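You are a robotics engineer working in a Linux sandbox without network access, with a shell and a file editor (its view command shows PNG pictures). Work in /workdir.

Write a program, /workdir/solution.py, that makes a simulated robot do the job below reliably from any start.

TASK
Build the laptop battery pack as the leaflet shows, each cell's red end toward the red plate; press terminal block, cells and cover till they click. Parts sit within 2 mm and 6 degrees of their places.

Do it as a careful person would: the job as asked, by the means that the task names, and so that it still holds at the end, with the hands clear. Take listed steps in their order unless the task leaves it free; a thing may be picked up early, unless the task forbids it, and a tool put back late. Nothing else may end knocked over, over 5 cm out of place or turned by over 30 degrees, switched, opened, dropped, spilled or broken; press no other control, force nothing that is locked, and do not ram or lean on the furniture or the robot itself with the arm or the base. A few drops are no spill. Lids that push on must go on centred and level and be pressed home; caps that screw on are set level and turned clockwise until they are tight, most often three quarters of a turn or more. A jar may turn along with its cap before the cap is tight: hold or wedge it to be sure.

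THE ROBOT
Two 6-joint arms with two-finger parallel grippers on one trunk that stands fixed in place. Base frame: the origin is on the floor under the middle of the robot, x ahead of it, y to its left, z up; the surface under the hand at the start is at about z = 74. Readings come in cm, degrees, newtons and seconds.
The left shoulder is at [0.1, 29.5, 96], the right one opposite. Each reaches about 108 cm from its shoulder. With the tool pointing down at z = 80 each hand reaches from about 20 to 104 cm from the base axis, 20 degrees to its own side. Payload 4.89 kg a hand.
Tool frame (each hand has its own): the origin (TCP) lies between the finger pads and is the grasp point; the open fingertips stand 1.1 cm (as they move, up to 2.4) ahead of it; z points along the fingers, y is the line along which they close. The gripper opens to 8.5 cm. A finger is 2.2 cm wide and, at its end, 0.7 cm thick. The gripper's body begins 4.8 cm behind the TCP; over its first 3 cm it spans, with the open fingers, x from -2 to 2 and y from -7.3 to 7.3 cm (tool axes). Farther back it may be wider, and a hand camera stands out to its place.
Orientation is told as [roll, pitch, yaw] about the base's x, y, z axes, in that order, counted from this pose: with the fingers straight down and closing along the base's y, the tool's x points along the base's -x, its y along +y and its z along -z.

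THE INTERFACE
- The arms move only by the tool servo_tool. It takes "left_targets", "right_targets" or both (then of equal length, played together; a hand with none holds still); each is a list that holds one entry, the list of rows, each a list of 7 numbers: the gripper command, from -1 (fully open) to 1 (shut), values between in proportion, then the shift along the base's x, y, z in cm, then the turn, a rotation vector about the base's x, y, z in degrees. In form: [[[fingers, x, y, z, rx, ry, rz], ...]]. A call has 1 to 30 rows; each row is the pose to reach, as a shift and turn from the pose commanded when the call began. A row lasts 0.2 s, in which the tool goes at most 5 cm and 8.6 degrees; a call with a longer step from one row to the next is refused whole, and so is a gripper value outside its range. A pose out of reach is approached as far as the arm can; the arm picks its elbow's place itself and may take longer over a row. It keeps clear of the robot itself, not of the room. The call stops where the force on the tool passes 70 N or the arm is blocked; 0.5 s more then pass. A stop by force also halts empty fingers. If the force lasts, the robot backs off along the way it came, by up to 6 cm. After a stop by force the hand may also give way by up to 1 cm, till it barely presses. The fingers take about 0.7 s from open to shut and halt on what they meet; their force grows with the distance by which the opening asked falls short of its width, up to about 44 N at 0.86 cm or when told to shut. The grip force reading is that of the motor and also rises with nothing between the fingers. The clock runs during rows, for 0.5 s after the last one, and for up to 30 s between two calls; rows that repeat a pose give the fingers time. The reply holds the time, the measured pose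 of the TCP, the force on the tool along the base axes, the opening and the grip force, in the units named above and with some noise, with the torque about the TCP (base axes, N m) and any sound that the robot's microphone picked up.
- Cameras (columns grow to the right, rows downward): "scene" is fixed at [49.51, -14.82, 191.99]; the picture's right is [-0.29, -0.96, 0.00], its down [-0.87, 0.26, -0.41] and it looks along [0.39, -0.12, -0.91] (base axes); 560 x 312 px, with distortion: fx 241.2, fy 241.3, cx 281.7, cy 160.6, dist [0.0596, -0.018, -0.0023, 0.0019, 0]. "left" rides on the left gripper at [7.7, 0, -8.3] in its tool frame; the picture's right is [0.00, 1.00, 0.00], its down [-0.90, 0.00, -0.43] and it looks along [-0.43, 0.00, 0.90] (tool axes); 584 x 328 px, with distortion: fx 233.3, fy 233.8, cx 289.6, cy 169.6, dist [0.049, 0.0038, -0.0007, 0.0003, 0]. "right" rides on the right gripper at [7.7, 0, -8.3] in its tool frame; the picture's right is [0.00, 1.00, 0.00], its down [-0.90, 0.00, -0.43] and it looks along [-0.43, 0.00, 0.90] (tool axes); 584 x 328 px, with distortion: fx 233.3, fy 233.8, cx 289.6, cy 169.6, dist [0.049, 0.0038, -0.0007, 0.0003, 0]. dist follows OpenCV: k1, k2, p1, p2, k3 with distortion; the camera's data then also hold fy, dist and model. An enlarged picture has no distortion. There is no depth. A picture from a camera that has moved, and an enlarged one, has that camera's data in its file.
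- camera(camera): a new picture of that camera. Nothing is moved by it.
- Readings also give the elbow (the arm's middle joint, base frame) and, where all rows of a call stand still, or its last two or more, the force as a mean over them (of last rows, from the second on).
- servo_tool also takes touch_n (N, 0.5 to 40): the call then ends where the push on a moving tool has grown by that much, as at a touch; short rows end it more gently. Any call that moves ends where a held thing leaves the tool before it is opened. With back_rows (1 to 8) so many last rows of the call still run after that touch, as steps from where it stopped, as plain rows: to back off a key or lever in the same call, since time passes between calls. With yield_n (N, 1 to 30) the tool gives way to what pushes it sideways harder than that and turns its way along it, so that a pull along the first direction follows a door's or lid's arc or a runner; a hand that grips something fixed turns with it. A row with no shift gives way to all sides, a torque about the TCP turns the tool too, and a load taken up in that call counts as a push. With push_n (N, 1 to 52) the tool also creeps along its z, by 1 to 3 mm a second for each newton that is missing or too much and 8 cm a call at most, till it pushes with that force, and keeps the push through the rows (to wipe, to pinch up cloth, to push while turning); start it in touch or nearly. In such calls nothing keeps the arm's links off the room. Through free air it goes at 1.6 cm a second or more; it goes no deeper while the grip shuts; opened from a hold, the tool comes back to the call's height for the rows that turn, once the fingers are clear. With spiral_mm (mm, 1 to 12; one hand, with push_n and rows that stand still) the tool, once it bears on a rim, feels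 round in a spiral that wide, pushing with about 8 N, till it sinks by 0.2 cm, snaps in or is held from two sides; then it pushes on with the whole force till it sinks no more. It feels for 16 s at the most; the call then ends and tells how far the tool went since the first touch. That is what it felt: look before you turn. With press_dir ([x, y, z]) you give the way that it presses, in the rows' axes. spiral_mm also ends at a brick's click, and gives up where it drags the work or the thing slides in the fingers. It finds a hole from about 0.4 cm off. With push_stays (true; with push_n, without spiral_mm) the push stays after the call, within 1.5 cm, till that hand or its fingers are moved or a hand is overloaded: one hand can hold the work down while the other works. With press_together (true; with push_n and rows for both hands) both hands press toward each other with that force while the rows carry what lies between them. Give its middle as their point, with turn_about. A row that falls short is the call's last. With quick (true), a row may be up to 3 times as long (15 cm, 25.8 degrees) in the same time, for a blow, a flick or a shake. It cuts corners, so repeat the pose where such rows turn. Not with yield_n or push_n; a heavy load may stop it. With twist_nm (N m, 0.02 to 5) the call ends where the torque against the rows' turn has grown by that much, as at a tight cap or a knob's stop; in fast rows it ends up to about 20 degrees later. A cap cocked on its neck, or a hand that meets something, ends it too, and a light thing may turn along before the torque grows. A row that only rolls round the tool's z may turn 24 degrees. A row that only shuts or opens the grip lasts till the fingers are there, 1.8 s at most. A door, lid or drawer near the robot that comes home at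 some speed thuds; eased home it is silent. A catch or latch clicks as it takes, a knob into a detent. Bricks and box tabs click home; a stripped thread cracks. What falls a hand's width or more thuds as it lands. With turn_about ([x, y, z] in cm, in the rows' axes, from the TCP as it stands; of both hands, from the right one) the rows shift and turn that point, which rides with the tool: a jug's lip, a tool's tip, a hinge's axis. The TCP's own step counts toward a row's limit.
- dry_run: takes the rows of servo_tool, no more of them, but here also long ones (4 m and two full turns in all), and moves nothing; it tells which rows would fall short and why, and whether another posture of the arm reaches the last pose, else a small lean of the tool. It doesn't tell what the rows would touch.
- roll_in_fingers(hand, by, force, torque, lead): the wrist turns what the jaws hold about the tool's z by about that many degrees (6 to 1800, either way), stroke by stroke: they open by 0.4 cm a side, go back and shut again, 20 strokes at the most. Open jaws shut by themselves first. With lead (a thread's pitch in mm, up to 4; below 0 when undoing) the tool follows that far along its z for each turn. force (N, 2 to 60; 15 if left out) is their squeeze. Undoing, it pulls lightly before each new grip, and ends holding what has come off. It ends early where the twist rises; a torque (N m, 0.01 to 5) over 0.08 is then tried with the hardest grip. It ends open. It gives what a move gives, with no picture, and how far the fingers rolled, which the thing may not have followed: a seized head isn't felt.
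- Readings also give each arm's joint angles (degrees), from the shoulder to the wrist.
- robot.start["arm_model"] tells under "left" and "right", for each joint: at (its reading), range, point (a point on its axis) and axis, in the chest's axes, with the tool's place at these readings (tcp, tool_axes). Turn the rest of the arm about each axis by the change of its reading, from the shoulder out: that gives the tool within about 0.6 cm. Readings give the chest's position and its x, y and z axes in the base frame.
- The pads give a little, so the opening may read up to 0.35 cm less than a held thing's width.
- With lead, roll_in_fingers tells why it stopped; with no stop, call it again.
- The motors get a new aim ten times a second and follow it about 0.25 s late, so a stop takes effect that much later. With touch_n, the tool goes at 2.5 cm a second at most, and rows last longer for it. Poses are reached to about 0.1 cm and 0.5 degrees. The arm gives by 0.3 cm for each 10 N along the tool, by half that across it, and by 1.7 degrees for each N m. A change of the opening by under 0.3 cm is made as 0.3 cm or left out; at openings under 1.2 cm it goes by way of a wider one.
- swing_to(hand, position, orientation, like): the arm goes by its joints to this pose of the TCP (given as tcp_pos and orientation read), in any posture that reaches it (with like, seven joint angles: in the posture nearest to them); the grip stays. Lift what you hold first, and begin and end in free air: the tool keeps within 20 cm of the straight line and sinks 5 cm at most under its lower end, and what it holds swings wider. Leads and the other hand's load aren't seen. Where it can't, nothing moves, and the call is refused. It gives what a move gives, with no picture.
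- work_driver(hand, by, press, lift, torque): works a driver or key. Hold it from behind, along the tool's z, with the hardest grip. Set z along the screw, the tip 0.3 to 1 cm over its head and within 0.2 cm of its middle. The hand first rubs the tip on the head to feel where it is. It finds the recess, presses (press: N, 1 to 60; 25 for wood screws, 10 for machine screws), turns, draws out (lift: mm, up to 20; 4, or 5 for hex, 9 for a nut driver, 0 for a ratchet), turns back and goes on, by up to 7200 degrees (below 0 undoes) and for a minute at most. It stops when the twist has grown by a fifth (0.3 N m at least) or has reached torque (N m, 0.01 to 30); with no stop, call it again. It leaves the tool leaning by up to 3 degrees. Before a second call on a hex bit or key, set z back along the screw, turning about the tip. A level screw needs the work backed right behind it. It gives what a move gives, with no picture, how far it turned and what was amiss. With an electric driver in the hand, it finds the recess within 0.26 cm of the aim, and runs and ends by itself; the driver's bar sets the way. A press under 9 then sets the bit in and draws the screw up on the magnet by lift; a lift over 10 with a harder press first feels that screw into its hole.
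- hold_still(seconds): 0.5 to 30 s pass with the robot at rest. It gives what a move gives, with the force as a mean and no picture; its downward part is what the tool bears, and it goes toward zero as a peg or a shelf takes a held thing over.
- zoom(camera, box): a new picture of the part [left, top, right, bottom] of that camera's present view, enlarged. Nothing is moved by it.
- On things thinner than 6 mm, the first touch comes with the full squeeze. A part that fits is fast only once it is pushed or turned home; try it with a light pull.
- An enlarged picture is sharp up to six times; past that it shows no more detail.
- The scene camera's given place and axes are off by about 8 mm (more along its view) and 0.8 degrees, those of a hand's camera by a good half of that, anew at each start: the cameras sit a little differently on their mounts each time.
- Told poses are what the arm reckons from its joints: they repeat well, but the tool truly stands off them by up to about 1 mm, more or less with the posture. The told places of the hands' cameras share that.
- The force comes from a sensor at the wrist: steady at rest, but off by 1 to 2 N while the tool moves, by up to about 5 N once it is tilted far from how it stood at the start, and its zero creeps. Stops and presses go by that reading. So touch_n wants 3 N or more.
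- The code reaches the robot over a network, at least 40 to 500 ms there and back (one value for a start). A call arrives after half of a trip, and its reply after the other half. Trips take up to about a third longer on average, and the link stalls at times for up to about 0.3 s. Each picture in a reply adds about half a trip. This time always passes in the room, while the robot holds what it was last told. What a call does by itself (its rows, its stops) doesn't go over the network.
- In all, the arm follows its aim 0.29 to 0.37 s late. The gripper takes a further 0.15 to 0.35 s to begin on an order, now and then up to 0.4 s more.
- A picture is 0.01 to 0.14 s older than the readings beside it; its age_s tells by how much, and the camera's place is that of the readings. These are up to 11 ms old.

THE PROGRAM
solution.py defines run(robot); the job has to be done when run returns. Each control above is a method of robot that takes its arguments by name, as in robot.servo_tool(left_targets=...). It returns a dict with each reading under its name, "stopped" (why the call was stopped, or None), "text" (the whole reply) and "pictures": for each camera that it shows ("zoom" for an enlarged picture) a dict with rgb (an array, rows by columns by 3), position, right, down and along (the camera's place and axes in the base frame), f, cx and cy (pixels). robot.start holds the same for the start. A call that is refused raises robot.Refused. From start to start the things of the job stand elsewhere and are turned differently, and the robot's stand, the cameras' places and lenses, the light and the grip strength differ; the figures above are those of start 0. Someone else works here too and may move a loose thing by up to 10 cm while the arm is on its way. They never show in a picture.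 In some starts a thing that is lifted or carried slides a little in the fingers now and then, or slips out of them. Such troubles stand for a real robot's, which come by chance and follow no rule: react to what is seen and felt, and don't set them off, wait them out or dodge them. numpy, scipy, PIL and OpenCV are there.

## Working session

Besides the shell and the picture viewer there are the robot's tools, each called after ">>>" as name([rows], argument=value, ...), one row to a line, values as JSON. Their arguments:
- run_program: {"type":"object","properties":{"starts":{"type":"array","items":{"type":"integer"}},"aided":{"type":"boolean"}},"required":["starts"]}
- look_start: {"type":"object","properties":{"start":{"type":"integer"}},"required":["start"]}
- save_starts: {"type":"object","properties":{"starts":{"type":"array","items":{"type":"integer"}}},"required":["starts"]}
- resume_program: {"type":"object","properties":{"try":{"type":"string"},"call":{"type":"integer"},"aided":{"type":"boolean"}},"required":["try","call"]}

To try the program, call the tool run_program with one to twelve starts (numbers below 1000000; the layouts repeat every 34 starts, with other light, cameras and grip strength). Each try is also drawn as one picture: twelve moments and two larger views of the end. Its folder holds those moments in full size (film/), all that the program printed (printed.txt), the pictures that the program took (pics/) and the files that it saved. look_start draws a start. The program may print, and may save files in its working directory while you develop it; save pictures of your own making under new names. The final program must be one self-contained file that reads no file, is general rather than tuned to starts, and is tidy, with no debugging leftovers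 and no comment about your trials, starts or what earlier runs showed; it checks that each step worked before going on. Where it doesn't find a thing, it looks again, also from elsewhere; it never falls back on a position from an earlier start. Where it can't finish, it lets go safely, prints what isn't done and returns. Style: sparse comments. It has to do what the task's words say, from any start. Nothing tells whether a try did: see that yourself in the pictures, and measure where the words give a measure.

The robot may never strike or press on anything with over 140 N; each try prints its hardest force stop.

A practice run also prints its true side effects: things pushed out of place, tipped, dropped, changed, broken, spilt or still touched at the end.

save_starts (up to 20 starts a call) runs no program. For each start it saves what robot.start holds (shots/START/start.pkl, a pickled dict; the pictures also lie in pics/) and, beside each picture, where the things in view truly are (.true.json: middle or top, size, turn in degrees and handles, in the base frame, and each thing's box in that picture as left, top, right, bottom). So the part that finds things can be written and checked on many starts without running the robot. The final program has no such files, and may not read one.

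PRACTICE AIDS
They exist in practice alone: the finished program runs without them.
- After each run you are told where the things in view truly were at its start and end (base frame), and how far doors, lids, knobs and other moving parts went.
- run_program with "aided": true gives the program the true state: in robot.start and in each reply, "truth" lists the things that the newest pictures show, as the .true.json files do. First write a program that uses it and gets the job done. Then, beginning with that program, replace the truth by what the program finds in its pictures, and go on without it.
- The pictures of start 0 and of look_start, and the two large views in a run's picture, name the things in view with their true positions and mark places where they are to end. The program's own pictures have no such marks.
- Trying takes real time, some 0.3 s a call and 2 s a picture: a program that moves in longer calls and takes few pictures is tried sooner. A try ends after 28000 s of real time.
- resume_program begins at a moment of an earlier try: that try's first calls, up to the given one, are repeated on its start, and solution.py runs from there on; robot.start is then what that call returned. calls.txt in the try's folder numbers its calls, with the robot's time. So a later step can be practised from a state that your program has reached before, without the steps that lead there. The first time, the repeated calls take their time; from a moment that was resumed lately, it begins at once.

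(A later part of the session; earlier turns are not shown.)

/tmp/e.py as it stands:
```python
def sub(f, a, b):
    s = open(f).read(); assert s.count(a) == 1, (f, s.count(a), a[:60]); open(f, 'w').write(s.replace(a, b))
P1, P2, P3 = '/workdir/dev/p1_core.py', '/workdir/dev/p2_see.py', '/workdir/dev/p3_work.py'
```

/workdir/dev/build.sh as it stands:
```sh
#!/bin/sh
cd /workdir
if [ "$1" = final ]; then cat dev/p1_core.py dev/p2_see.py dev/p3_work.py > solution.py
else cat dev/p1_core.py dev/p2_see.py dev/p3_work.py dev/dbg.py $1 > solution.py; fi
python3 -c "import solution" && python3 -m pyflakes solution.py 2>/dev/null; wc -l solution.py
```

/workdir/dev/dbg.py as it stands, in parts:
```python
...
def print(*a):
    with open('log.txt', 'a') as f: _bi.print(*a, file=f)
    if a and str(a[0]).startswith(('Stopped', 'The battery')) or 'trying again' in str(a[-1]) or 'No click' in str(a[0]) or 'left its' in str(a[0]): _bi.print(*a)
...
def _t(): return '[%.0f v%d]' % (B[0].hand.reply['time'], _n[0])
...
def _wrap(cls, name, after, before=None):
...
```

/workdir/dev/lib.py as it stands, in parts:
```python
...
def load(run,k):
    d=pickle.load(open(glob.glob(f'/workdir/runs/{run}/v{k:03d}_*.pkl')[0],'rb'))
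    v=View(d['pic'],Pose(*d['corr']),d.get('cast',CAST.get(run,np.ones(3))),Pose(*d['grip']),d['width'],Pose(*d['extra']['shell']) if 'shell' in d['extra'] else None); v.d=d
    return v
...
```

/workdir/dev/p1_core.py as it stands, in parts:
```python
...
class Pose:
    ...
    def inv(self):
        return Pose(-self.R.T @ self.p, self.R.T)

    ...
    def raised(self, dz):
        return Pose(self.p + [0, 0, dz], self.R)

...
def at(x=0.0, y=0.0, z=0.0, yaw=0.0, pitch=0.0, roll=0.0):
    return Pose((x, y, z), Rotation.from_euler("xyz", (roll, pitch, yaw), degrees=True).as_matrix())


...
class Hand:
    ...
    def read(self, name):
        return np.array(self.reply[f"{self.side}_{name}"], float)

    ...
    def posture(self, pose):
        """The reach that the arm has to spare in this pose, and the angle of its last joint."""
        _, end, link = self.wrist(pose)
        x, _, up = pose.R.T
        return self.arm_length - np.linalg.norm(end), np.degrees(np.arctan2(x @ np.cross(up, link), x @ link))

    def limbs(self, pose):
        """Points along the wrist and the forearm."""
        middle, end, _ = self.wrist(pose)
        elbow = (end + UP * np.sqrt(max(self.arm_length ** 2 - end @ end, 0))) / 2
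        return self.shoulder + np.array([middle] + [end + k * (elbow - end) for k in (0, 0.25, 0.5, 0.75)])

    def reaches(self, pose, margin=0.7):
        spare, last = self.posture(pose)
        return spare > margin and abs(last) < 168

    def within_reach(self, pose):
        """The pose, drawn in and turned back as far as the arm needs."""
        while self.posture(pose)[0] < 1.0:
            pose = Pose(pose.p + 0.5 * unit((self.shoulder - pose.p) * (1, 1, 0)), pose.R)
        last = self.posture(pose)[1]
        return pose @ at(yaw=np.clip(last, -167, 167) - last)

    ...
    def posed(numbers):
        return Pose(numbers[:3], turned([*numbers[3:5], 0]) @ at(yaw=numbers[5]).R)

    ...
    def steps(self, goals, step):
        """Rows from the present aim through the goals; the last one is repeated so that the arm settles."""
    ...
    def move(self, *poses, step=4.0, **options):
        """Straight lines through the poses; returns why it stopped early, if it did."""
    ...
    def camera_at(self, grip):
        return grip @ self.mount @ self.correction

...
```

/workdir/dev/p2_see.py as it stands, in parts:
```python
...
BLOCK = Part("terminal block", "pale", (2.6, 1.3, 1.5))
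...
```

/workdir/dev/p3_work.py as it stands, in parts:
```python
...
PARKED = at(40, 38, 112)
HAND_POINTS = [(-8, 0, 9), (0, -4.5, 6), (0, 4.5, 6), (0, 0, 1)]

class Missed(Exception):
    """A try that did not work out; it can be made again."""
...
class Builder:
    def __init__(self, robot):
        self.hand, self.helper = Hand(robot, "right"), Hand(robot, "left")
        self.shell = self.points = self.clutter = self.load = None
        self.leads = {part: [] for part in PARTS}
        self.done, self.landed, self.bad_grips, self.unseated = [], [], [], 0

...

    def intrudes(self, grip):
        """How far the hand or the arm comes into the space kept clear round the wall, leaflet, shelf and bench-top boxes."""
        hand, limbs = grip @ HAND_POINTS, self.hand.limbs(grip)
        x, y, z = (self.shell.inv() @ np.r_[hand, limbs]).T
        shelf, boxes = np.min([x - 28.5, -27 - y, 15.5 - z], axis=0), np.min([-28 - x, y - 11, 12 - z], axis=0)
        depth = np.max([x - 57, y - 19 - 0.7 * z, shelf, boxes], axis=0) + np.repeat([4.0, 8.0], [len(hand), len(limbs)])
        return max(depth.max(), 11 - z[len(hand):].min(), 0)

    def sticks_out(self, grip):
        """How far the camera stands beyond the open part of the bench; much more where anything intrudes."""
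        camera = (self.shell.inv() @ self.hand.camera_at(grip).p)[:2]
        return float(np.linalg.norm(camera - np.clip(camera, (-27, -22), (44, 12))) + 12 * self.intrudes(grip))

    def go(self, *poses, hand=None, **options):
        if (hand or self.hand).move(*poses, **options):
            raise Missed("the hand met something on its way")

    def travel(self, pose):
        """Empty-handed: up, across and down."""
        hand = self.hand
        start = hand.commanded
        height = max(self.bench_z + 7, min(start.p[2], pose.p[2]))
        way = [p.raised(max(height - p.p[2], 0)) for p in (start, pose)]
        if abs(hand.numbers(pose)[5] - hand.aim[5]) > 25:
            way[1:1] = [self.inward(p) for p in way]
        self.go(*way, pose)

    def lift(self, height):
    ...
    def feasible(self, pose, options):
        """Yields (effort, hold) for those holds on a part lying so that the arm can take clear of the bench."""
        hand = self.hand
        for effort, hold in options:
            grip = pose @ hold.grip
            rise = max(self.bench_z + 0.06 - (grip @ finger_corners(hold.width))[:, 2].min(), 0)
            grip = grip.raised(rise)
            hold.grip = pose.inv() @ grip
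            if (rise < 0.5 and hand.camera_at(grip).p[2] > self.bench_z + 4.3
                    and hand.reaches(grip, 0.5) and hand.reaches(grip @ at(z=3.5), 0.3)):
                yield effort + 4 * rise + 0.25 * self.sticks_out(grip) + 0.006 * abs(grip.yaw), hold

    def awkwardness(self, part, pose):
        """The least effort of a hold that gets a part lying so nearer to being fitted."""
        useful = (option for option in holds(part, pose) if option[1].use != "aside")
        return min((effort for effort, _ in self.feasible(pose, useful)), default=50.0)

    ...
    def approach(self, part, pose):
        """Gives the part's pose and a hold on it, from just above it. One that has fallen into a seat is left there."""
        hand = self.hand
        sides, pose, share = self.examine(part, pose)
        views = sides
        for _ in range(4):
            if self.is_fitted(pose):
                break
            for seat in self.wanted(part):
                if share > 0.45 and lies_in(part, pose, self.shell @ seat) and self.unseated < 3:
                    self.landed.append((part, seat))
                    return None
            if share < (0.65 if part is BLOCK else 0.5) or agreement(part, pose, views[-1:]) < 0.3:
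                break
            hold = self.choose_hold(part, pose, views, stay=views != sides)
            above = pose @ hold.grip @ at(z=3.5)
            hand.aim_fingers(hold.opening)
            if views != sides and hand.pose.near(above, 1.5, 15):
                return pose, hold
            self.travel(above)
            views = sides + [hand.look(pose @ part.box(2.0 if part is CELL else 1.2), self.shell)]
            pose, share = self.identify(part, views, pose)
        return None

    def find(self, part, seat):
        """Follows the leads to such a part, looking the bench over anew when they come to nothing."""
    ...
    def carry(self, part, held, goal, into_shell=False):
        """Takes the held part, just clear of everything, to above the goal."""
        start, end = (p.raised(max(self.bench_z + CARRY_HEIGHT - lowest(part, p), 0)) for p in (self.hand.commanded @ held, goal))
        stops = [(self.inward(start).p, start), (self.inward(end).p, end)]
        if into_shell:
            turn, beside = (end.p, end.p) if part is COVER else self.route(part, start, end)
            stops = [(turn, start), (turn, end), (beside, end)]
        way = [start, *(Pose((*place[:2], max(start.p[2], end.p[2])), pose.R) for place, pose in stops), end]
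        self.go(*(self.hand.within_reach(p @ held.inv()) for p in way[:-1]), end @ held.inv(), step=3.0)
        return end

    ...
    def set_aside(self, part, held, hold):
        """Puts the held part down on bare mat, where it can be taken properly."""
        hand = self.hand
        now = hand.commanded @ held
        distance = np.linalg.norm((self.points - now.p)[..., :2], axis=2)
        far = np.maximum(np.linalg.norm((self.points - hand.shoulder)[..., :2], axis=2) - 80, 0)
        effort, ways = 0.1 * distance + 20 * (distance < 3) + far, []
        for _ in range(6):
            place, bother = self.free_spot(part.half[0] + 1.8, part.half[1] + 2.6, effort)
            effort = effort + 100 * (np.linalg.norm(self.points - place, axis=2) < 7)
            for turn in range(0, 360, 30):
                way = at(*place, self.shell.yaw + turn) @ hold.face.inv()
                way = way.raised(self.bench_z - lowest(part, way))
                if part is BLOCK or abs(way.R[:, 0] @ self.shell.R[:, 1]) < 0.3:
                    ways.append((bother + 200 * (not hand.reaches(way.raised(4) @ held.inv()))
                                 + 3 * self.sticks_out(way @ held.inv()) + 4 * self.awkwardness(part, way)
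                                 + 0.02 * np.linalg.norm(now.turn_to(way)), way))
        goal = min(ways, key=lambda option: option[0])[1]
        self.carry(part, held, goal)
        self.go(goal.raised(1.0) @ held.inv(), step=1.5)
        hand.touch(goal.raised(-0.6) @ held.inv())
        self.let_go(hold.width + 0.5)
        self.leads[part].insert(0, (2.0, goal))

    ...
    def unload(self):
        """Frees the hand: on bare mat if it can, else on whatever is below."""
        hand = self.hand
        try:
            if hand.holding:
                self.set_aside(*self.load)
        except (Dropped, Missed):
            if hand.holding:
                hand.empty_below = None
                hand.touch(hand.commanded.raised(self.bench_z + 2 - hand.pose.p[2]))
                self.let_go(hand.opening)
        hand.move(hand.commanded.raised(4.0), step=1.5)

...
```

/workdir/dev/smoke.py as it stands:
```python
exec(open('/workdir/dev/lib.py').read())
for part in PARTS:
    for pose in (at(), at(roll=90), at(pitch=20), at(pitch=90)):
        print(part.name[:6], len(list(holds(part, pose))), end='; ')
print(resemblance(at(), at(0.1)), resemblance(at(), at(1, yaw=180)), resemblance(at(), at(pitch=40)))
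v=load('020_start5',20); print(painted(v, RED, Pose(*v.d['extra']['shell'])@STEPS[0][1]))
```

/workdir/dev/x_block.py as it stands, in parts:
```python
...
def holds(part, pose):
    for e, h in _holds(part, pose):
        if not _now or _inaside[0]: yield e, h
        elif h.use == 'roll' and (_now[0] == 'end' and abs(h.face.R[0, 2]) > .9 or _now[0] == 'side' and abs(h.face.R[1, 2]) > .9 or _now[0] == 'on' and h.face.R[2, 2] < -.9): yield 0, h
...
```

```bash
cd /workdir; for s in 13 5; do echo == $s; head -60 runs/024_start$s/log.txt | cut -c1-260; done
```

```text
== 13
[50 v10]  ! early touch 0.94 [0.3 0.3 1.3] [-0.03 -0.03  0.03]
      press 4 z 3.31 [-0.1  0.1  3.4] [-0.02  0.    0.02]
shell (82.02 -21.99 74.75 | 0.0 0.0 -90.0) corr (-0.46 0.15 -1.55 | -0.1 0.1 -0.1) cast [1.06 1.   0.93] [(array([1.01, 0.48, 0.45]), -90.0)]
[53 v10] ===== 0 terminal block
[63 v14] survey cove:0.96,0.48 cell:0.74,0.74,0.73,0.72,0.71,0.69,0.56 plus:0.77,0.45 minu:0.92 link:0.94,0.91 prot:0.80 term:0.91,0.51
[94 v15]  rec1 (15.76 10.82 0.08 | 0.3 0.2 -74.0) 1.17 true-est [ 0.04  0.03 -0.13] yaw 0.1 tilt 0
[97 v16]  rec2 (15.77 10.84 0.04 | 0.3 0.3 -73.8) 1.15 true-est [ 0.06  0.02 -0.09] yaw -0.1 tilt 0
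[97 v16]  hold (1.93 0.00 2.01 | 0.0 -35.0 180.0) open 2.70 roll yaw 16
[104 v16]  taken 1.32
[118 v16]  aside (25.75 0.25 0.67 | -30.0 -90.0 0.0)
[118 v16]  ! FORCED end
[129 v20] survey cove:0.94,0.49 cell:0.74,0.74,0.73,0.72,0.71,0.69,0.56 plus:0.79,0.45 minu:0.91 link:0.94,0.92 prot:0.78 term:0.71,0.49
[157 v21]  rec1 (25.61 0.23 0.63 | 47.7 -89.5 -80.6) 1.09 true-est [-0.08 -0.02 -0.02] yaw 48.6 tilt 90
[160 v22]  rec2 (25.61 0.21 0.65 | -8.1 -89.7 -24.4) 0.93 true-est [-0.09 -0.01 -0.01] yaw -7.5 tilt 90
[169 v23]  rec3 (25.61 0.22 0.63 | -42.3 -89.8 9.5) 1.00 true-est [-0.08 -0.02 -0.02] yaw -41.4 tilt 90
[169 v23]  hold (2.52 0.00 1.63 | -0.0 55.0 -0.0) open 2.70 roll yaw -123
[176 v23]  taken 1.28
[193 v23]  aside (21.50 0.50 0.12 | 0.0 0.0 180.0)
[196 v24]  rec1 (21.49 0.55 0.09 | 0.0 -0.2 179.8) 1.01 true-est [-0.03 -0.05 -0.14] yaw 0.2 tilt 0
[200 v25]  rec2 (21.50 0.55 0.12 | -0.6 -0.2 179.8) 1.09 true-est [-0.01 -0.04 -0.17] yaw 0.2 tilt 0
[200 v25]  hold (0.00 0.00 2.66 | 0.0 0.0 -90.0) open 4.00 fit yaw -0
[208 v25]  taken 2.60
[220 v25]  aside (18.75 1.75 0.12 | 0.0 0.0 180.0)
cycle - trying again
[230 v29] survey cove:0.97,0.49 cell:0.74,0.74,0.73,0.72,0.71,0.69,0.56 plus:0.77,0.44 minu:0.88 link:0.94,0.91 prot:0.80 term:0.91,0.56
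[261 v30]  rec1 (18.72 1.71 0.11 | 0.4 -0.1 179.9) 0.98 true-est [ 0.01 -0.08 -0.16] yaw 0.2 tilt 0
      ! [266] stopped in row 18 (right hand): the arm was blocked (forearm on something outside); the commanded pose is now the measured one ['the right forearm leant on something, up to 67 N']
the hand met something on its way - trying again
      ! [268]  ['the right forearm leant on something, up to 11 N']
[277 v34] survey cove:0.97,0.48 cell:0.74,0.74,0.73,0.72,0.71,0.69,0.56 plus:0.77,0.44 minu:0.90 link:0.92,0.91 prot:0.80 term:0.94,0.53
[310 v35]  rec1 (18.72 1.76 0.08 | -0.1 -0.0 179.7) 0.96 true-est [ 0.01 -0.04 -0.13] yaw 0.4 tilt 0
      ! [315] stopped in row 18 (right hand): the arm was blocked (forearm on something outside); the commanded pose is now the measured one ['the right forearm leant on something, up to 66 N']
the hand met something on its way - trying again
      ! [317]  ['the right forearm leant on something, up to 6 N']
[326 v39] survey cove:0.97,0.49 cell:0.74,0.74,0.73,0.72,0.71,0.69,0.56 plus:0.77,0.45 minu:0.91 link:0.92,0.89 prot:0.79 term:0.89,0.52
[360 v40]  rec1 (18.72 1.78 0.08 | -0.2 -0.1 179.9) 0.98 true-est [ 0.01 -0.02 -0.13] yaw 0.2 tilt 0
      ! [364] stopped in row 18 (right hand): the arm was blocked (forearm on something outside); the commanded pose is now the measured one ['the right forearm leant on something, up to 67 N']
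the hand met something on its way - trying again
      ! [366]  ['the right forearm leant on something, up to 8 N']
[375 v44] survey cove:0.98,0.49 cell:0.74,0.74,0.73,0.72,0.71,0.69,0.56 plus:0.76,0.45 minu:0.92 link:0.95,0.92 prot:0.80 term:0.91,0.50
[408 v45]  rec1 (18.73 1.74 0.08 | -0.2 -0.1 179.7) 1.01 true-est [ 0.02 -0.05 -0.13] yaw 0.4 tilt 0
      ! [414] stopped in row 18 (right hand): the arm was blocked (forearm on something outside); the commanded pose is now the measured one ['the right forearm leant on something, up to 67 N']
the hand met something on its way - trying again
[425 v49] survey cove:0.97,0.50 cell:0.74,0.74,0.73,0.72,0.71,0.69,0.56 plus:0.75,0.45 minu:0.89 link:0.90,0.90 prot:0.79 term:0.87,0.55
[453 v50]  rec1 (18.70 1.73 0.08 | 0.1 -0.1 179.4) 0.99 true-est [-0.01 -0.07 -0.13] yaw 0.7 tilt 0
      ! [458] stopped in row 18 (right hand): the arm was blocked (forearm on something outside); the commanded pose is now the measured one ['the right forearm leant on something, up to 68 N']
the hand met something on its way - trying again
      ! [459]  ['the right forearm leant on something, up to 16 N']
[468 v54] survey cove:0.97,0.48 cell:0.74,0.74,0.73,0.72,0.71,0.69,0.56 plus:0.77,0.44 minu:0.91 link:0.92,0.90 prot:0.81 term:0.96,0.53
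[493 v55]  rec1 (18.74 1.74 0.10 | 0.2 -0.0 -180.0) 0.99 true-est [ 0.03 -0.05 -0.15] yaw 0.0 tilt 0
      ! [498] stopped in row 17 (right hand): the arm was blocked (forearm on something outside); the commanded pose is now the measured one ['the right forearm leant on something, up to 20 N']
the hand met something on its way - trying again
      ! [499]  ['the right forearm leant on something, up to 4 N']
[508 v59] survey cove:0.96,0.49 cell:0.74,0.74,0.73,0.72,0.71,0.69,0.57 plus:0.79,0.45 minu:0.91 link:0.91,0.89 prot:0.81 term:0.85,0.51
[534 v60]  rec1 (18.71 1.75 0.08 | -0.3 0.0 179.3) 1.01 true-est [ 0.   -0.05 -0.13] yaw 0.7 tilt 0
      ! [539] stopped in row 18 (right hand): the arm was blocked (forearm on something outside); the commanded pose is now the measured one ['the right forearm leant on something, up to 66 N']
the hand met something on its way - trying again
      ! [540]  ['the right forearm leant on something, up to 8 N']
[549 v64] survey cove:0.97,0.49 cell:0.74,0.74,0.73,0.72,0.71,0.69,0.56 plus:0.77,0.44 minu:0.92 link:0.92,0.90 prot:0.79 term:0.90,0.55
[574 v65]  rec1 (18.70 1.76 0.08 | -0.2 -0.1 180.0) 0.99 true-est [-0.01 -0.03 -0.13] yaw 0.1 tilt 0
== 5
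[50 v10]  ! early touch 0.90 [0.1 0.1 1. ] [-0.01  0.05  0.01]
      press 4 z 3.28 [-0.8  0.4  5. ] [-0.06  0.08  0.01]
shell (67.07 -32.05 74.72 | 0.0 0.0 -90.0) corr (-0.18 -0.14 -0.04 | 0.4 0.4 -0.7) cast [1.02 1.   0.92] [(array([0.95, 0.43, 0.48]), -90.0)]
[54 v10] ===== 0 terminal block
[65 v14] survey cove:0.86,0.47 cell:0.74,0.74,0.72,0.71,0.70,0.68,0.28 plus:0.61,0.33 minu:0.89 link:0.84,0.69 prot:0.72 term:0.66,0.66
[97 v15]  rec1 (-20.73 -8.33 1.14 | 108.0 5.9 76.4) 0.72 true-est [31.55  7.97 17.81] yaw -54.4 tilt 0
[100 v16]  rec2 (-21.09 -7.24 -0.08 | 90.1 0.3 57.3) 0.25 true-est [35.49  0.24  8.86] yaw -35.3 tilt 0
[104 v17]  rec1 (-21.80 -10.12 0.03 | 89.9 0.1 -111.3) 0.52 true-est [-35.99  -0.08 -15.31] yaw 133.3 tilt 0
[107 v18]  rec2 (-21.80 -10.21 0.11 | 90.2 -0.1 70.3) 0.42 true-est [35.62 -0.12 16.28] yaw -48.3 tilt 0
[120 v22] survey cove:0.84,0.48 cell:0.74,0.74,0.72,0.71,0.70,0.68,0.29 plus:0.60,0.30 minu:0.89 link:0.84,0.68 prot:0.74 term:0.64,0.64
[150 v23]  rec1 (-18.63 -10.70 3.79 | 73.2 72.1 -121.3) 0.63 true-est [ -7.74 -33.08 -16.09] yaw 143.3 tilt 0
[154 v24]  rec2 (-18.68 -10.81 4.00 | 63.3 74.1 -129.3) 0.35 true-est [ -6.38 -32.92 -17.27] yaw 151.3 tilt 0
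[158 v25]  rec1 (5.60 17.83 0.07 | 0.3 -0.1 22.7) 1.18 true-est [-0.04  0.02 -0.09] yaw -0.7 tilt 0
[160 v26]  rec2 (5.60 17.84 0.05 | 0.4 0.1 22.4) 1.18 true-est [-0.05  0.01 -0.07] yaw -0.3 tilt 0
[160 v26]  hold (-1.93 0.00 1.99 | -0.0 -35.0 0.0) open 2.70 roll yaw -68
[168 v26]  taken 1.31
[183 v26]  aside (5.00 8.00 0.67 | -30.0 90.0 0.0)
[183 v26]  ! FORCED end
[196 v30] survey cove:0.83,0.48 cell:0.74,0.74,0.72,0.71,0.70,0.68,0.28 plus:0.52,0.32 minu:0.90 link:0.65,0.53 prot:0.72 term:0.86,0.70
[222 v31]  rec1 (5.00 7.98 0.65 | 27.6 89.7 56.5) 1.09 true-est [ 0.07 -0.01 -0.06] yaw -27.5 tilt 90
[225 v32]  rec2 (5.00 7.98 0.63 | -54.0 89.5 -25.3) 1.03 true-est [ 0.05 -0.02 -0.07] yaw 54.3 tilt 90
[228 v33]  rec3 (5.00 7.99 0.63 | 150.4 89.8 179.2) 1.05 true-est [ 0.06 -0.03 -0.07] yaw -150.2 tilt 90
[228 v33]  hold (-1.93 0.00 1.97 | 0.0 -35.0 -0.0) open 2.70 roll yaw -61
[237 v33]  taken 1.31
[252 v33]  aside (9.25 8.00 0.12 | 0.0 0.0 -0.0)
[260 v34]  rec1 (9.32 8.05 0.11 | -0.1 0.1 0.5) 0.99 true-est [-0.07 -0.02 -0.13] yaw 0.5 tilt 0
[265 v35]  rec2 (9.31 8.04 0.08 | 0.1 0.1 0.7) 1.07 true-est [-0.06 -0.01 -0.1 ] yaw 0.3 tilt 0
[265 v35]  hold (0.00 0.00 2.66 | 0.0 0.0 90.0) open 4.00 fit yaw 1
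[273 v35]  taken 2.59
[285 v35]  aside (18.75 4.00 0.12 | 0.0 0.0 -0.0)
cycle - trying again
[297 v39] survey cove:0.87,0.48 cell:0.74,0.74,0.72,0.71,0.70,0.68,0.28 plus:0.57,0.31 minu:0.90 link:0.87,0.67 prot:0.72 term:1.11,0.66
[329 v40]  rec1 (18.86 4.04 0.08 | 0.4 0.0 -0.5) 1.01 true-est [-0.11 -0.11 -0.1 ] yaw 0.5 tilt 0
[340 v41]  rec2 (18.84 4.04 0.08 | 0.3 -0.2 -0.7) 1.11 true-est [-0.09 -0.11 -0.1 ] yaw 0.7 tilt 0
      ! [350] stopped in row 14 (right hand): the arm was blocked (forearm on something outside); the commanded pose is now the measured one ['the right forearm leant on something, up to 66 N']
the hand met something on its way - trying again
      ! [351]  ['the right forearm leant on something, up to 16 N']
[362 v45] survey cove:0.86,0.50 cell:0.74,0.74,0.72,0.71,0.70,0.68,0.28 plus:0.52,0.32 minu:0.87 link:0.67,0.51 prot:0.72 term:1.02,0.70
[395 v46]  rec1 (18.85 4.02 0.09 | 0.4 -0.1 -0.6) 1.01 true-est [-0.09 -0.09 -0.11] yaw 0.6 tilt 0
      ! [400] stopped in row 18 (right hand): the arm was blocked (forearm on something outside); the commanded pose is now the measured one ['the right forearm leant on something, up to 23 N']
the hand met something on its way - trying again
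      ! [402]  ['the right forearm leant on something, up to 16 N']
[412 v50] survey cove:0.83,0.49 cell:0.74,0.74,0.72,0.71,0.70,0.68,0.28 plus:0.58,0.31 minu:0.88 link:0.83,0.68 prot:0.72 term:1.08,0.67
[441 v51]  rec1 (18.85 4.01 0.08 | 0.4 0.0 -0.5) 1.03 true-est [-0.1  -0.08 -0.1 ] yaw 0.5 tilt 0
[451 v52]  rec2 (18.83 4.02 0.06 | 0.2 -0.3 -0.9) 1.09 true-est [-0.08 -0.08 -0.08] yaw 0.9 tilt 0
      ! [461] stopped in row 14 (right hand): the arm was blocked (forearm on something outside); the commanded pose is now the measured one ['the right forearm leant on something, up to 24 N']
the hand met something on its way - trying again
      ! [462]  ['the right forearm leant on something, up to 5 N']
[473 v56] survey cove:0.78,0.50 cell:0.74,0.74,0.72,0.71,0.70,0.68,0.28 plus:0.57,0.29 minu:0.90 link:0.83,0.64 prot:0.73 term:1.04,0.67
[498 v57]  rec1 (18.83 4.07 0.09 | 0.4 -0.0 -0.5) 1.01 true-est [-0.08 -0.14 -0.11] yaw 0.5 tilt 0
[509 v58]  rec2 (18.82 4.07 0.07 | 0.2 -0.3 -0.9) 1.10 true-est [-0.07 -0.14 -0.09] yaw 0.9 tilt 0
      ! [518] stopped in row 14 (right hand): the arm was blocked (forearm on something outside); the commanded pose is now the measured one ['the right forearm leant on something, up to 23 N']
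the hand met something on its way - trying again
      ! [520]  ['the right forearm leant on something, up to 15 N']
[530 v62] survey cove:0.82,0.46 cell:0.74,0.74,0.72,0.71,0.70,0.68,0.28 plus:0.60,0.32 minu:0.90 link:0.79,0.60 prot:0.71 term:1.11,0.69
[556 v63]  rec1 (18.85 4.03 0.08 | 0.4 0.0 -0.4) 1.04 true-est [-0.1 -0.1 -0.1] yaw 0.4 tilt 0
[566 v64]  rec2 (18.84 4.03 0.07 | 0.2 -0.2 -0.8) 1.12 true-est [-0.09 -0.1  -0.09] yaw 0.8 tilt 0
      ! [576] stopped in row 14 (right hand): the arm was blocked (forearm on something outside); the commanded pose is now the measured one ['the right forearm leant on something, up to 24 N']
the hand met something on its way - trying again
      ! [577]  ['the right forearm leant on something, up to 5 N']
```

```bash
cd /workdir; ls runs/024_start13 | grep -v pkl; grep -n "" runs/024_start13/calls.txt | awk -F: '$1>=108 && $1<=122' | cut -c1-260; ls runs/024_start13/film; ls runs/024_start13/pics | head -5
```

```text
calls.txt
film
film.png
log.txt
pics
printed.txt
solution.py
108:108 310.4 s servo_tool
109:109 310.4 s zoom
110:110 315.2 s servo_tool
111:111 316.7 s servo_tool
112:112 319.1 s servo_tool
113:113 319.1 s zoom
114:114 320.9 s servo_tool
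115:115 321.0 s zoom
116:116 324.0 s servo_tool
117:117 324.1 s zoom
118:118 325.9 s servo_tool
119:119 326.0 s zoom
120:120 359.6 s servo_tool
121:121 359.7 s zoom
122:122 364.3 s servo_tool
00_0s.png
01_22s.png
02_46s.png
03_94s.png
04_116s.png
05_175s.png
06_213s.png
07_310s.png
08_453s.png
09_615s.png
10_753s.png
11_894s.png
000_left.json
000_left.png
000_right.json
000_right.png
000_scene.json
```

View /workdir/runs/024_start13/film.png

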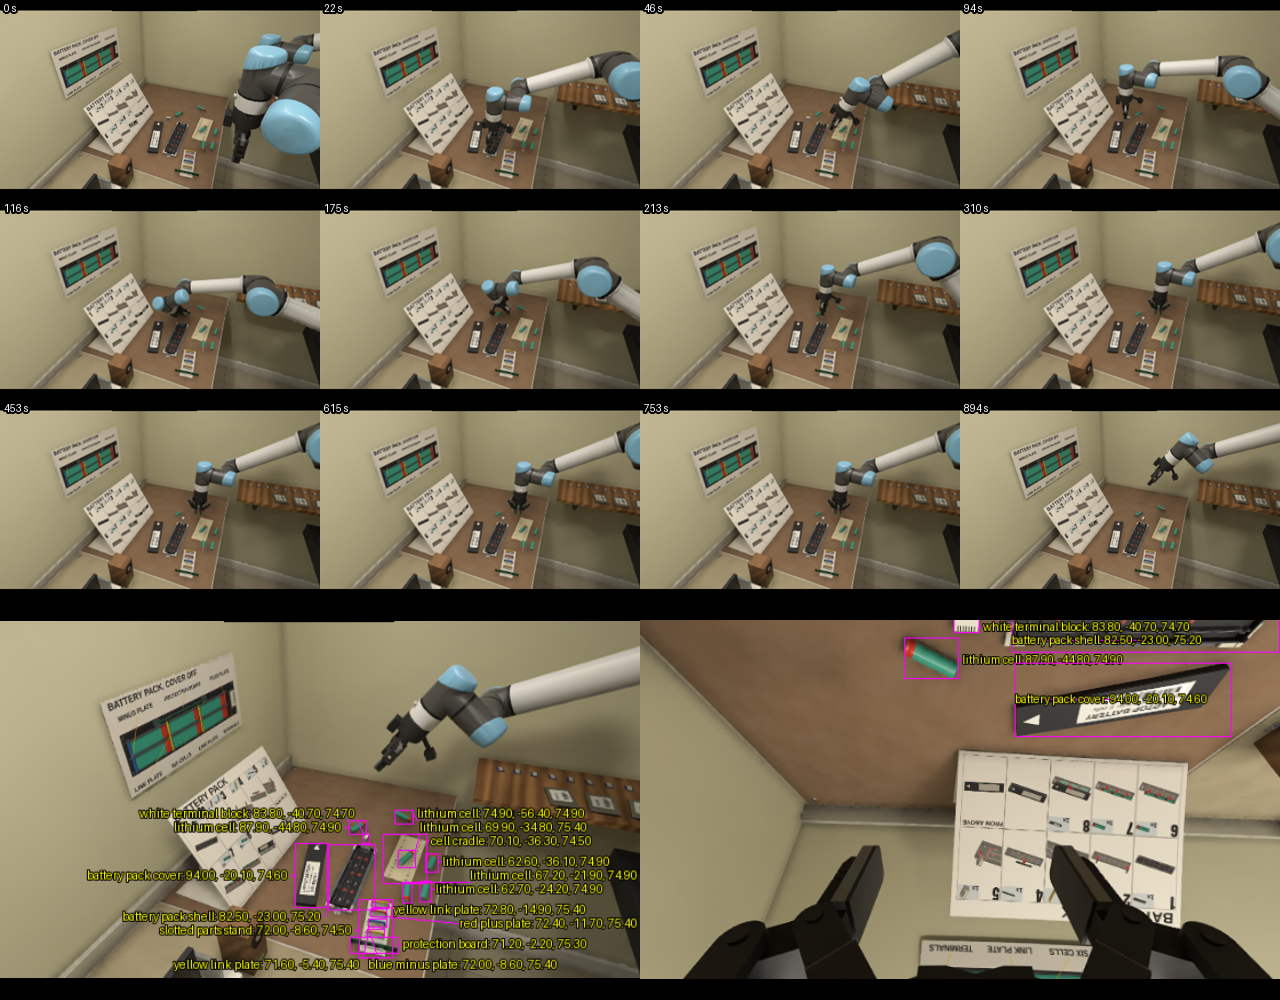

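```bash
cd /workdir/dev; cat > /tmp/t.py <<'EOF'
exec(open('/workdir/dev/lib.py').read())
import types,time
for s,k,p in ((13,30,(18.72,1.71,0.11,179.9)),(5,41,(18.84,4.04,0.08,-0.7))):
    start=pickle.load(open(f'/workdir/shots/{s}/start.pkl','rb'))
    b=Builder(types.SimpleNamespace(start=start))
    v=load(f'024_start{s}',k); b.shell=Pose(*v.d['extra']['shell']); b.hand.correction=Pose(*v.d['corr'])
    pose=b.shell@at(*p)
    for e,h in b.feasible(pose,[o for o in holds(BLOCK,pose) if o[1].use=='roll' and o[1].opening-o[1].width>1]):
        g=pose@h.grip
        print(s,round(e,1),'side' if abs(h.face.R[1,2])>.9 else 'end',b.shell.inv()@g,'intr %.1f %.1f'%(b.intrudes(g),b.intrudes(g@at(z=3.5))),np.round(b.shell.inv()@b.hand.limbs(g))[:3].tolist(), np.round(b.hand.posture(g)))
EOF
python3 /tmp/t.py
```

```text
13 29.4 side (18.72 0.01 2.04 | 0.0 -35.0 89.9) intr 5.3 4.4 [[19.0, -14.0, 22.0], [30.0, -24.0, 16.0], [28.0, -31.0, 25.0]] [29.  9.]
13 14.0 end (16.20 1.71 1.74 | 0.0 55.0 179.9) intr 0.0 0.0 [[-4.0, 2.0, 16.0], [10.0, -6.0, 18.0], [12.0, -15.0, 23.0]] [11. 76.]
13 14.0 end (20.65 1.71 2.08 | 0.0 -35.0 179.9) intr 0.0 0.0 [[35.0, 2.0, 22.0], [43.0, -12.0, 24.0], [40.0, -20.0, 29.0]] [ 13. 114.]
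13 14.4 end (21.24 1.71 1.74 | -0.0 55.0 -0.1) intr 0.1 2.6 [[41.0, 2.0, 16.0], [49.0, -11.0, 21.0], [45.0, -19.0, 26.0]] [ 11. -52.]
13 14.0 end (16.79 1.71 2.08 | 0.0 -35.0 -0.1) intr 0.0 0.0 [[3.0, 2.0, 22.0], [16.0, -8.0, 22.0], [17.0, -16.0, 28.0]] [ 13. -94.]
5 33.7 side (18.82 2.03 1.68 | -0.0 55.0 -90.7) intr 6.4 5.9 [[19.0, -18.0, 16.0], [27.0, -29.0, 8.0], [25.0, -33.0, 18.0]] [  43. -164.]
5 14.0 end (21.36 4.01 1.71 | -0.0 55.0 -0.7) intr 0.0 0.5 [[41.0, 4.0, 16.0], [47.0, -10.0, 22.0], [42.0, -16.0, 28.0]] [ 19. -39.]
5 14.0 end (16.91 4.06 2.05 | -0.0 -35.0 -0.7) intr 0.0 0.0 [[3.0, 4.0, 22.0], [15.0, -7.0, 21.0], [14.0, -14.0, 29.0]] [ 27. -85.]
5 30.0 side (18.82 2.34 2.01 | 0.0 -35.0 89.3) intr 5.5 4.2 [[19.0, -12.0, 22.0], [27.0, -24.0, 16.0], [25.0, -29.0, 26.0]] [41. 20.]
5 14.0 end (16.32 4.07 1.71 | 0.0 55.0 179.3) intr 0.0 0.0 [[-4.0, 4.0, 16.0], [9.0, -6.0, 16.0], [9.0, -12.0, 24.0]] [26. 88.]
5 14.0 end (20.77 4.02 2.05 | 0.0 -35.0 179.3) intr 0.0 0.0 [[35.0, 4.0, 22.0], [41.0, -11.0, 25.0], [37.0, -17.0, 32.0]] [ 23. 126.]
```

```bash
cd /workdir/dev; grep -l "leant" /workdir/runs/0[12]*/log.txt; cat > /tmp/fix.py <<'EOF'
exec(open('/tmp/e.py').read())
sub(P3, '''    def intrudes(self, grip):
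        """How far the hand or the arm comes into the space kept clear round the wall, leaflet, shelf and bench-top boxes."""
        hand, limbs = grip @ HAND_POINTS, self.hand.limbs(grip)
        x, y, z = (self.shell.inv() @ np.r_[hand, limbs]).T
        shelf, boxes = np.min([x - 28.5, -27 - y, 15.5 - z], axis=0), np.min([-28 - x, y - 11, 12 - z], axis=0)
        depth = np.max([x - 57, y - 19 - 0.7 * z, shelf, boxes], axis=0) + np.repeat([4.0, 8.0], [len(hand), len(limbs)])
        return max(depth.max(), 11 - z[len(hand):].min(), 0)
''', '''    def clearance(self, points):
        """How far these points stay from the wall, the leaflet, the shelf and the boxes on the bench."""
        x, y, z = (self.shell.inv() @ points).T
        shelf, boxes = np.max([28.5 - x, 27 + y, z - 15.5], axis=0), np.max([28 + x, 11 - y, z - 12], axis=0)
        return np.min([57 - x, 19 + 0.7 * z - y, shelf, boxes])

    def arm_intrudes(self, grip):
        """How far the wrist or the forearm comes into the space that is kept clear round the furniture."""
        limbs = self.hand.limbs(grip)
        return max(8 - self.clearance(limbs), self.shell.p[2] + 11 - limbs[:, 2].min(), 0)

    def intrudes(self, grip):
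        return max(4 - self.clearance(grip @ HAND_POINTS), self.arm_intrudes(grip))
''')
sub(P3, '''        if (hand or self.hand).move(*poses, **options):
            raise Missed("the hand met something on its way")
''', '''        if (hand or self.hand).move(*poses, **options):
            self.bumps += 1
            raise (Missed if self.bumps < 5 else Failed)("the hand met something on its way")

    def go_clear(self, *poses, step=4.0):
        """Goes through the poses, on the way higher up if the arm needs that to pass the furniture."""
        hand = self.hand
        for rise in (0, 4, 8, 12):
            way = [pose.raised(rise) for pose in poses] + [poses[-1]]
            if max(self.arm_intrudes(hand.posed(aim)) for aim in hand.steps(map(hand.numbers, way), step)) < ARM_LEEWAY:
                break
        self.go(*way, step=step)
''')
sub(P3, "self.go(*way, pose)", "self.go_clear(*way, pose)")
sub(P3, "self.go(*(self.hand.within_reach(p @ held.inv())", "self.go_clear(*(self.hand.within_reach(p @ held.inv())")
sub(P3, "self.done, self.landed, self.bad_grips, self.unseated = [], [], [], 0", "self.done, self.landed, self.bad_grips = [], [], []\n        self.unseated = self.bumps = 0")
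sub(P3, "HAND_POINTS = [", "ARM_LEEWAY = 2.0\nHAND_POINTS = [")
sub(P3, '''            if (rise < 0.5 and hand.camera_at(grip).p[2] > self.bench_z + 4.3
                    and hand.reaches(grip, 0.5) and hand.reaches(grip @ at(z=3.5), 0.3)):
''', '''            if (rise < 0.5 and hand.camera_at(grip).p[2] > self.bench_z + 4.3
                    and all(hand.reaches(p, 0.4) and self.arm_intrudes(p) < ARM_LEEWAY for p in (grip, grip @ at(z=3.5)))):
''')
sub(P3, '''            self.travel(above)
            views =''', '''            try:
                self.travel(above)
            except Missed:
                self.bad_grips.append(pose @ hold.grip)
                raise
            views =''')
sub(P3, "        except (Dropped, Missed):\n            if hand.holding:", "        except (Dropped, Missed, Failed):\n            if hand.holding:")
sub(P3, '''                    ways.append((bother + 200 * (not hand.reaches(way.raised(4) @ held.inv()))
                                 + 3 * self.sticks_out(way @ held.inv()) + 4 * self.awkwardness(part, way)
''', '''                    grip = way @ held.inv()
                    fails = not hand.reaches(grip.raised(4)) or self.arm_intrudes(grip @ at(z=2)) > ARM_LEEWAY
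                    ways.append((bother + 300 * fails + 3 * self.sticks_out(grip) + 4 * self.awkwardness(part, way)
''')
EOF
python3 /tmp/fix.py; cat >> dbg.py <<'EOF'
def _gb(s, *poses, step=4.0):
    m = max(s.arm_intrudes(s.hand.posed(a)) for a in s.hand.steps(map(s.hand.numbers, poses), step))
    if m > 1.0: print(_t(), ' ! path intrudes %.1f' % m, s.shell.inv() @ poses[-1])
_wrap(Builder, 'go_clear', None, _gb)
EOF
python3 smoke.py; python3 /tmp/t.py
```

```text
/workdir/runs/014_start8/log.txt
/workdir/runs/024_start13/log.txt
/workdir/runs/024_start14/log.txt
/workdir/runs/024_start5/log.txt
cover 500; cover 500; cover 500; cover 1000; cell 280; cell 280; cell 280; cell 280; plus p 200; plus p 208; plus p 200; plus p 200; minus  200; minus  208; minus  200; minus  200; link p 200; link p 208; link p 200; link p 200; protec 100; protec 104; protec 100; protec 200; termin 216; termin 216; termin 216; termin 216; 1.0 0.5 0.0
0.0
13 14.0 end (16.20 1.71 1.74 | 0.0 55.0 179.9) intr 0.0 0.0 [[-4.0, 2.0, 16.0], [10.0, -6.0, 18.0], [12.0, -15.0, 23.0]] [11. 76.]
13 14.0 end (20.65 1.71 2.08 | 0.0 -35.0 179.9) intr 0.0 0.0 [[35.0, 2.0, 22.0], [43.0, -12.0, 24.0], [40.0, -20.0, 29.0]] [ 13. 114.]
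13 14.0 end (16.79 1.71 2.08 | 0.0 -35.0 -0.1) intr 0.0 0.0 [[3.0, 2.0, 22.0], [16.0, -8.0, 22.0], [17.0, -16.0, 28.0]] [ 13. -94.]
5 14.0 end (21.36 4.01 1.71 | -0.0 55.0 -0.7) intr 0.0 0.5 [[41.0, 4.0, 16.0], [47.0, -10.0, 22.0], [42.0, -16.0, 28.0]] [ 19. -39.]
5 14.0 end (16.91 4.06 2.05 | -0.0 -35.0 -0.7) intr 0.0 0.0 [[3.0, 4.0, 22.0], [15.0, -7.0, 21.0], [14.0, -14.0, 29.0]] [ 27. -85.]
5 14.0 end (16.32 4.07 1.71 | 0.0 55.0 179.3) intr 0.0 0.0 [[-4.0, 4.0, 16.0], [9.0, -6.0, 16.0], [9.0, -12.0, 24.0]] [26. 88.]
5 14.0 end (20.77 4.02 2.05 | 0.0 -35.0 179.3) intr 0.0 0.0 [[35.0, 4.0, 22.0], [41.0, -11.0, 25.0], [37.0, -17.0, 32.0]] [ 23. 126.]
```

```bash
cd /workdir/dev; cat > /tmp/t2.py <<'EOF'
exec(open('/workdir/dev/lib.py').read())
import types,time
for s,k in ((13,30),(5,41),(1,30)):
    start=pickle.load(open(f'/workdir/shots/{s}/start.pkl','rb'))
    b=Builder(types.SimpleNamespace(start=start))
    v=load(f'024_start{s}',k); b.shell=Pose(*v.d['extra']['shell']); b.hand.correction=Pose(*v.d['corr'])
    print(s,b.shell)
    for y in (-22,-10,5,16):
        print(y,[round(float(b.arm_intrudes(at(*(b.shell@(x,y,2.5))))),1) for x in (-30,-20,0,30,35,40,45,50,54)], [round(float(b.arm_intrudes(at(*(b.shell@(x,y,2.5)),0,0,25)))) for x in (35,40,45,50,54)], [round(float(b.arm_intrudes(at(*(b.shell@(x,y,2.5)),0,0,-25)))) for x in (35,40,45,50,54)])
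EOF
python3 /tmp/t2.py
```

```text
13 (82.02 -21.99 74.75 | 0.0 0.0 -90.0)
-22 [0.0, 0.0, 0.0, 0.0, 0.0, 0.0, 0.1, 4.1, 7.3] [0, 5, 9, 13, 16] [1, 1, 1, 2, 2]
-10 [0.0, 0.0, 0.0, 0.0, 0.0, 0.0, 1.7, 5.8, 9.1] [2, 6, 10, 15, 18] [0, 1, 1, 1, 1]
5 [0.0, 0.0, 0.0, 0.0, 0.0, 0.0, 3.1, 7.3, 10.7] [3, 8, 12, 16, 20] [0, 0, 0, 0, 2]
16 [0.0, 0.0, 0.0, 0.0, 0.0, 0.0, 3.8, 8.1, 11.6] [4, 8, 13, 17, 21] [0, 1, 1, 1, 3]
5 (67.07 -32.05 74.72 | 0.0 0.0 -90.0)
-22 [0.0, 0.0, 0.0, 0.0, 0.0, 0.0, 0.0, 1.0, 5.0] [0, 1, 6, 11, 15] [2, 2, 2, 3, 3]
-10 [0.0, 0.0, 0.0, 0.0, 0.0, 0.0, 0.0, 1.7, 5.0] [0, 2, 7, 11, 15] [1, 2, 2, 2, 2]
5 [0.0, 0.0, 0.0, 0.0, 0.0, 0.0, 0.0, 4.1, 7.5] [0, 5, 9, 13, 17] [0, 0, 0, 0, 0]
16 [0.0, 0.0, 0.0, 0.0, 0.0, 0.0, 1.2, 5.4, 8.9] [2, 6, 10, 15, 18] [0, 0, 0, 0, 0]
1 (71.95 -22.05 74.82 | 0.0 0.0 -90.0)
-22 [0.0, 0.0, 0.0, 0.0, 0.0, 0.0, 0.0, 2.0, 5.2] [0, 3, 7, 11, 15] [1, 1, 2, 2, 2]
-10 [0.0, 0.0, 0.0, 0.0, 0.0, 0.0, 0.4, 4.4, 7.6] [1, 5, 9, 13, 17] [0, 1, 1, 1, 2]
5 [0.0, 0.0, 0.0, 0.0, 0.0, 0.0, 2.2, 6.4, 9.7] [3, 7, 11, 15, 19] [0, 0, 0, 0, 1]
16 [0.0, 0.0, 0.0, 0.0, 0.0, 0.0, 3.2, 7.4, 10.8] [3, 8, 12, 16, 20] [0, 0, 0, 0, 2]
```

```bash
cd /workdir/dev; ./build.sh dev/x_rand.py; python3 smoke.py >/dev/null && echo ok
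```

```text
1658 solution.py
ok
```

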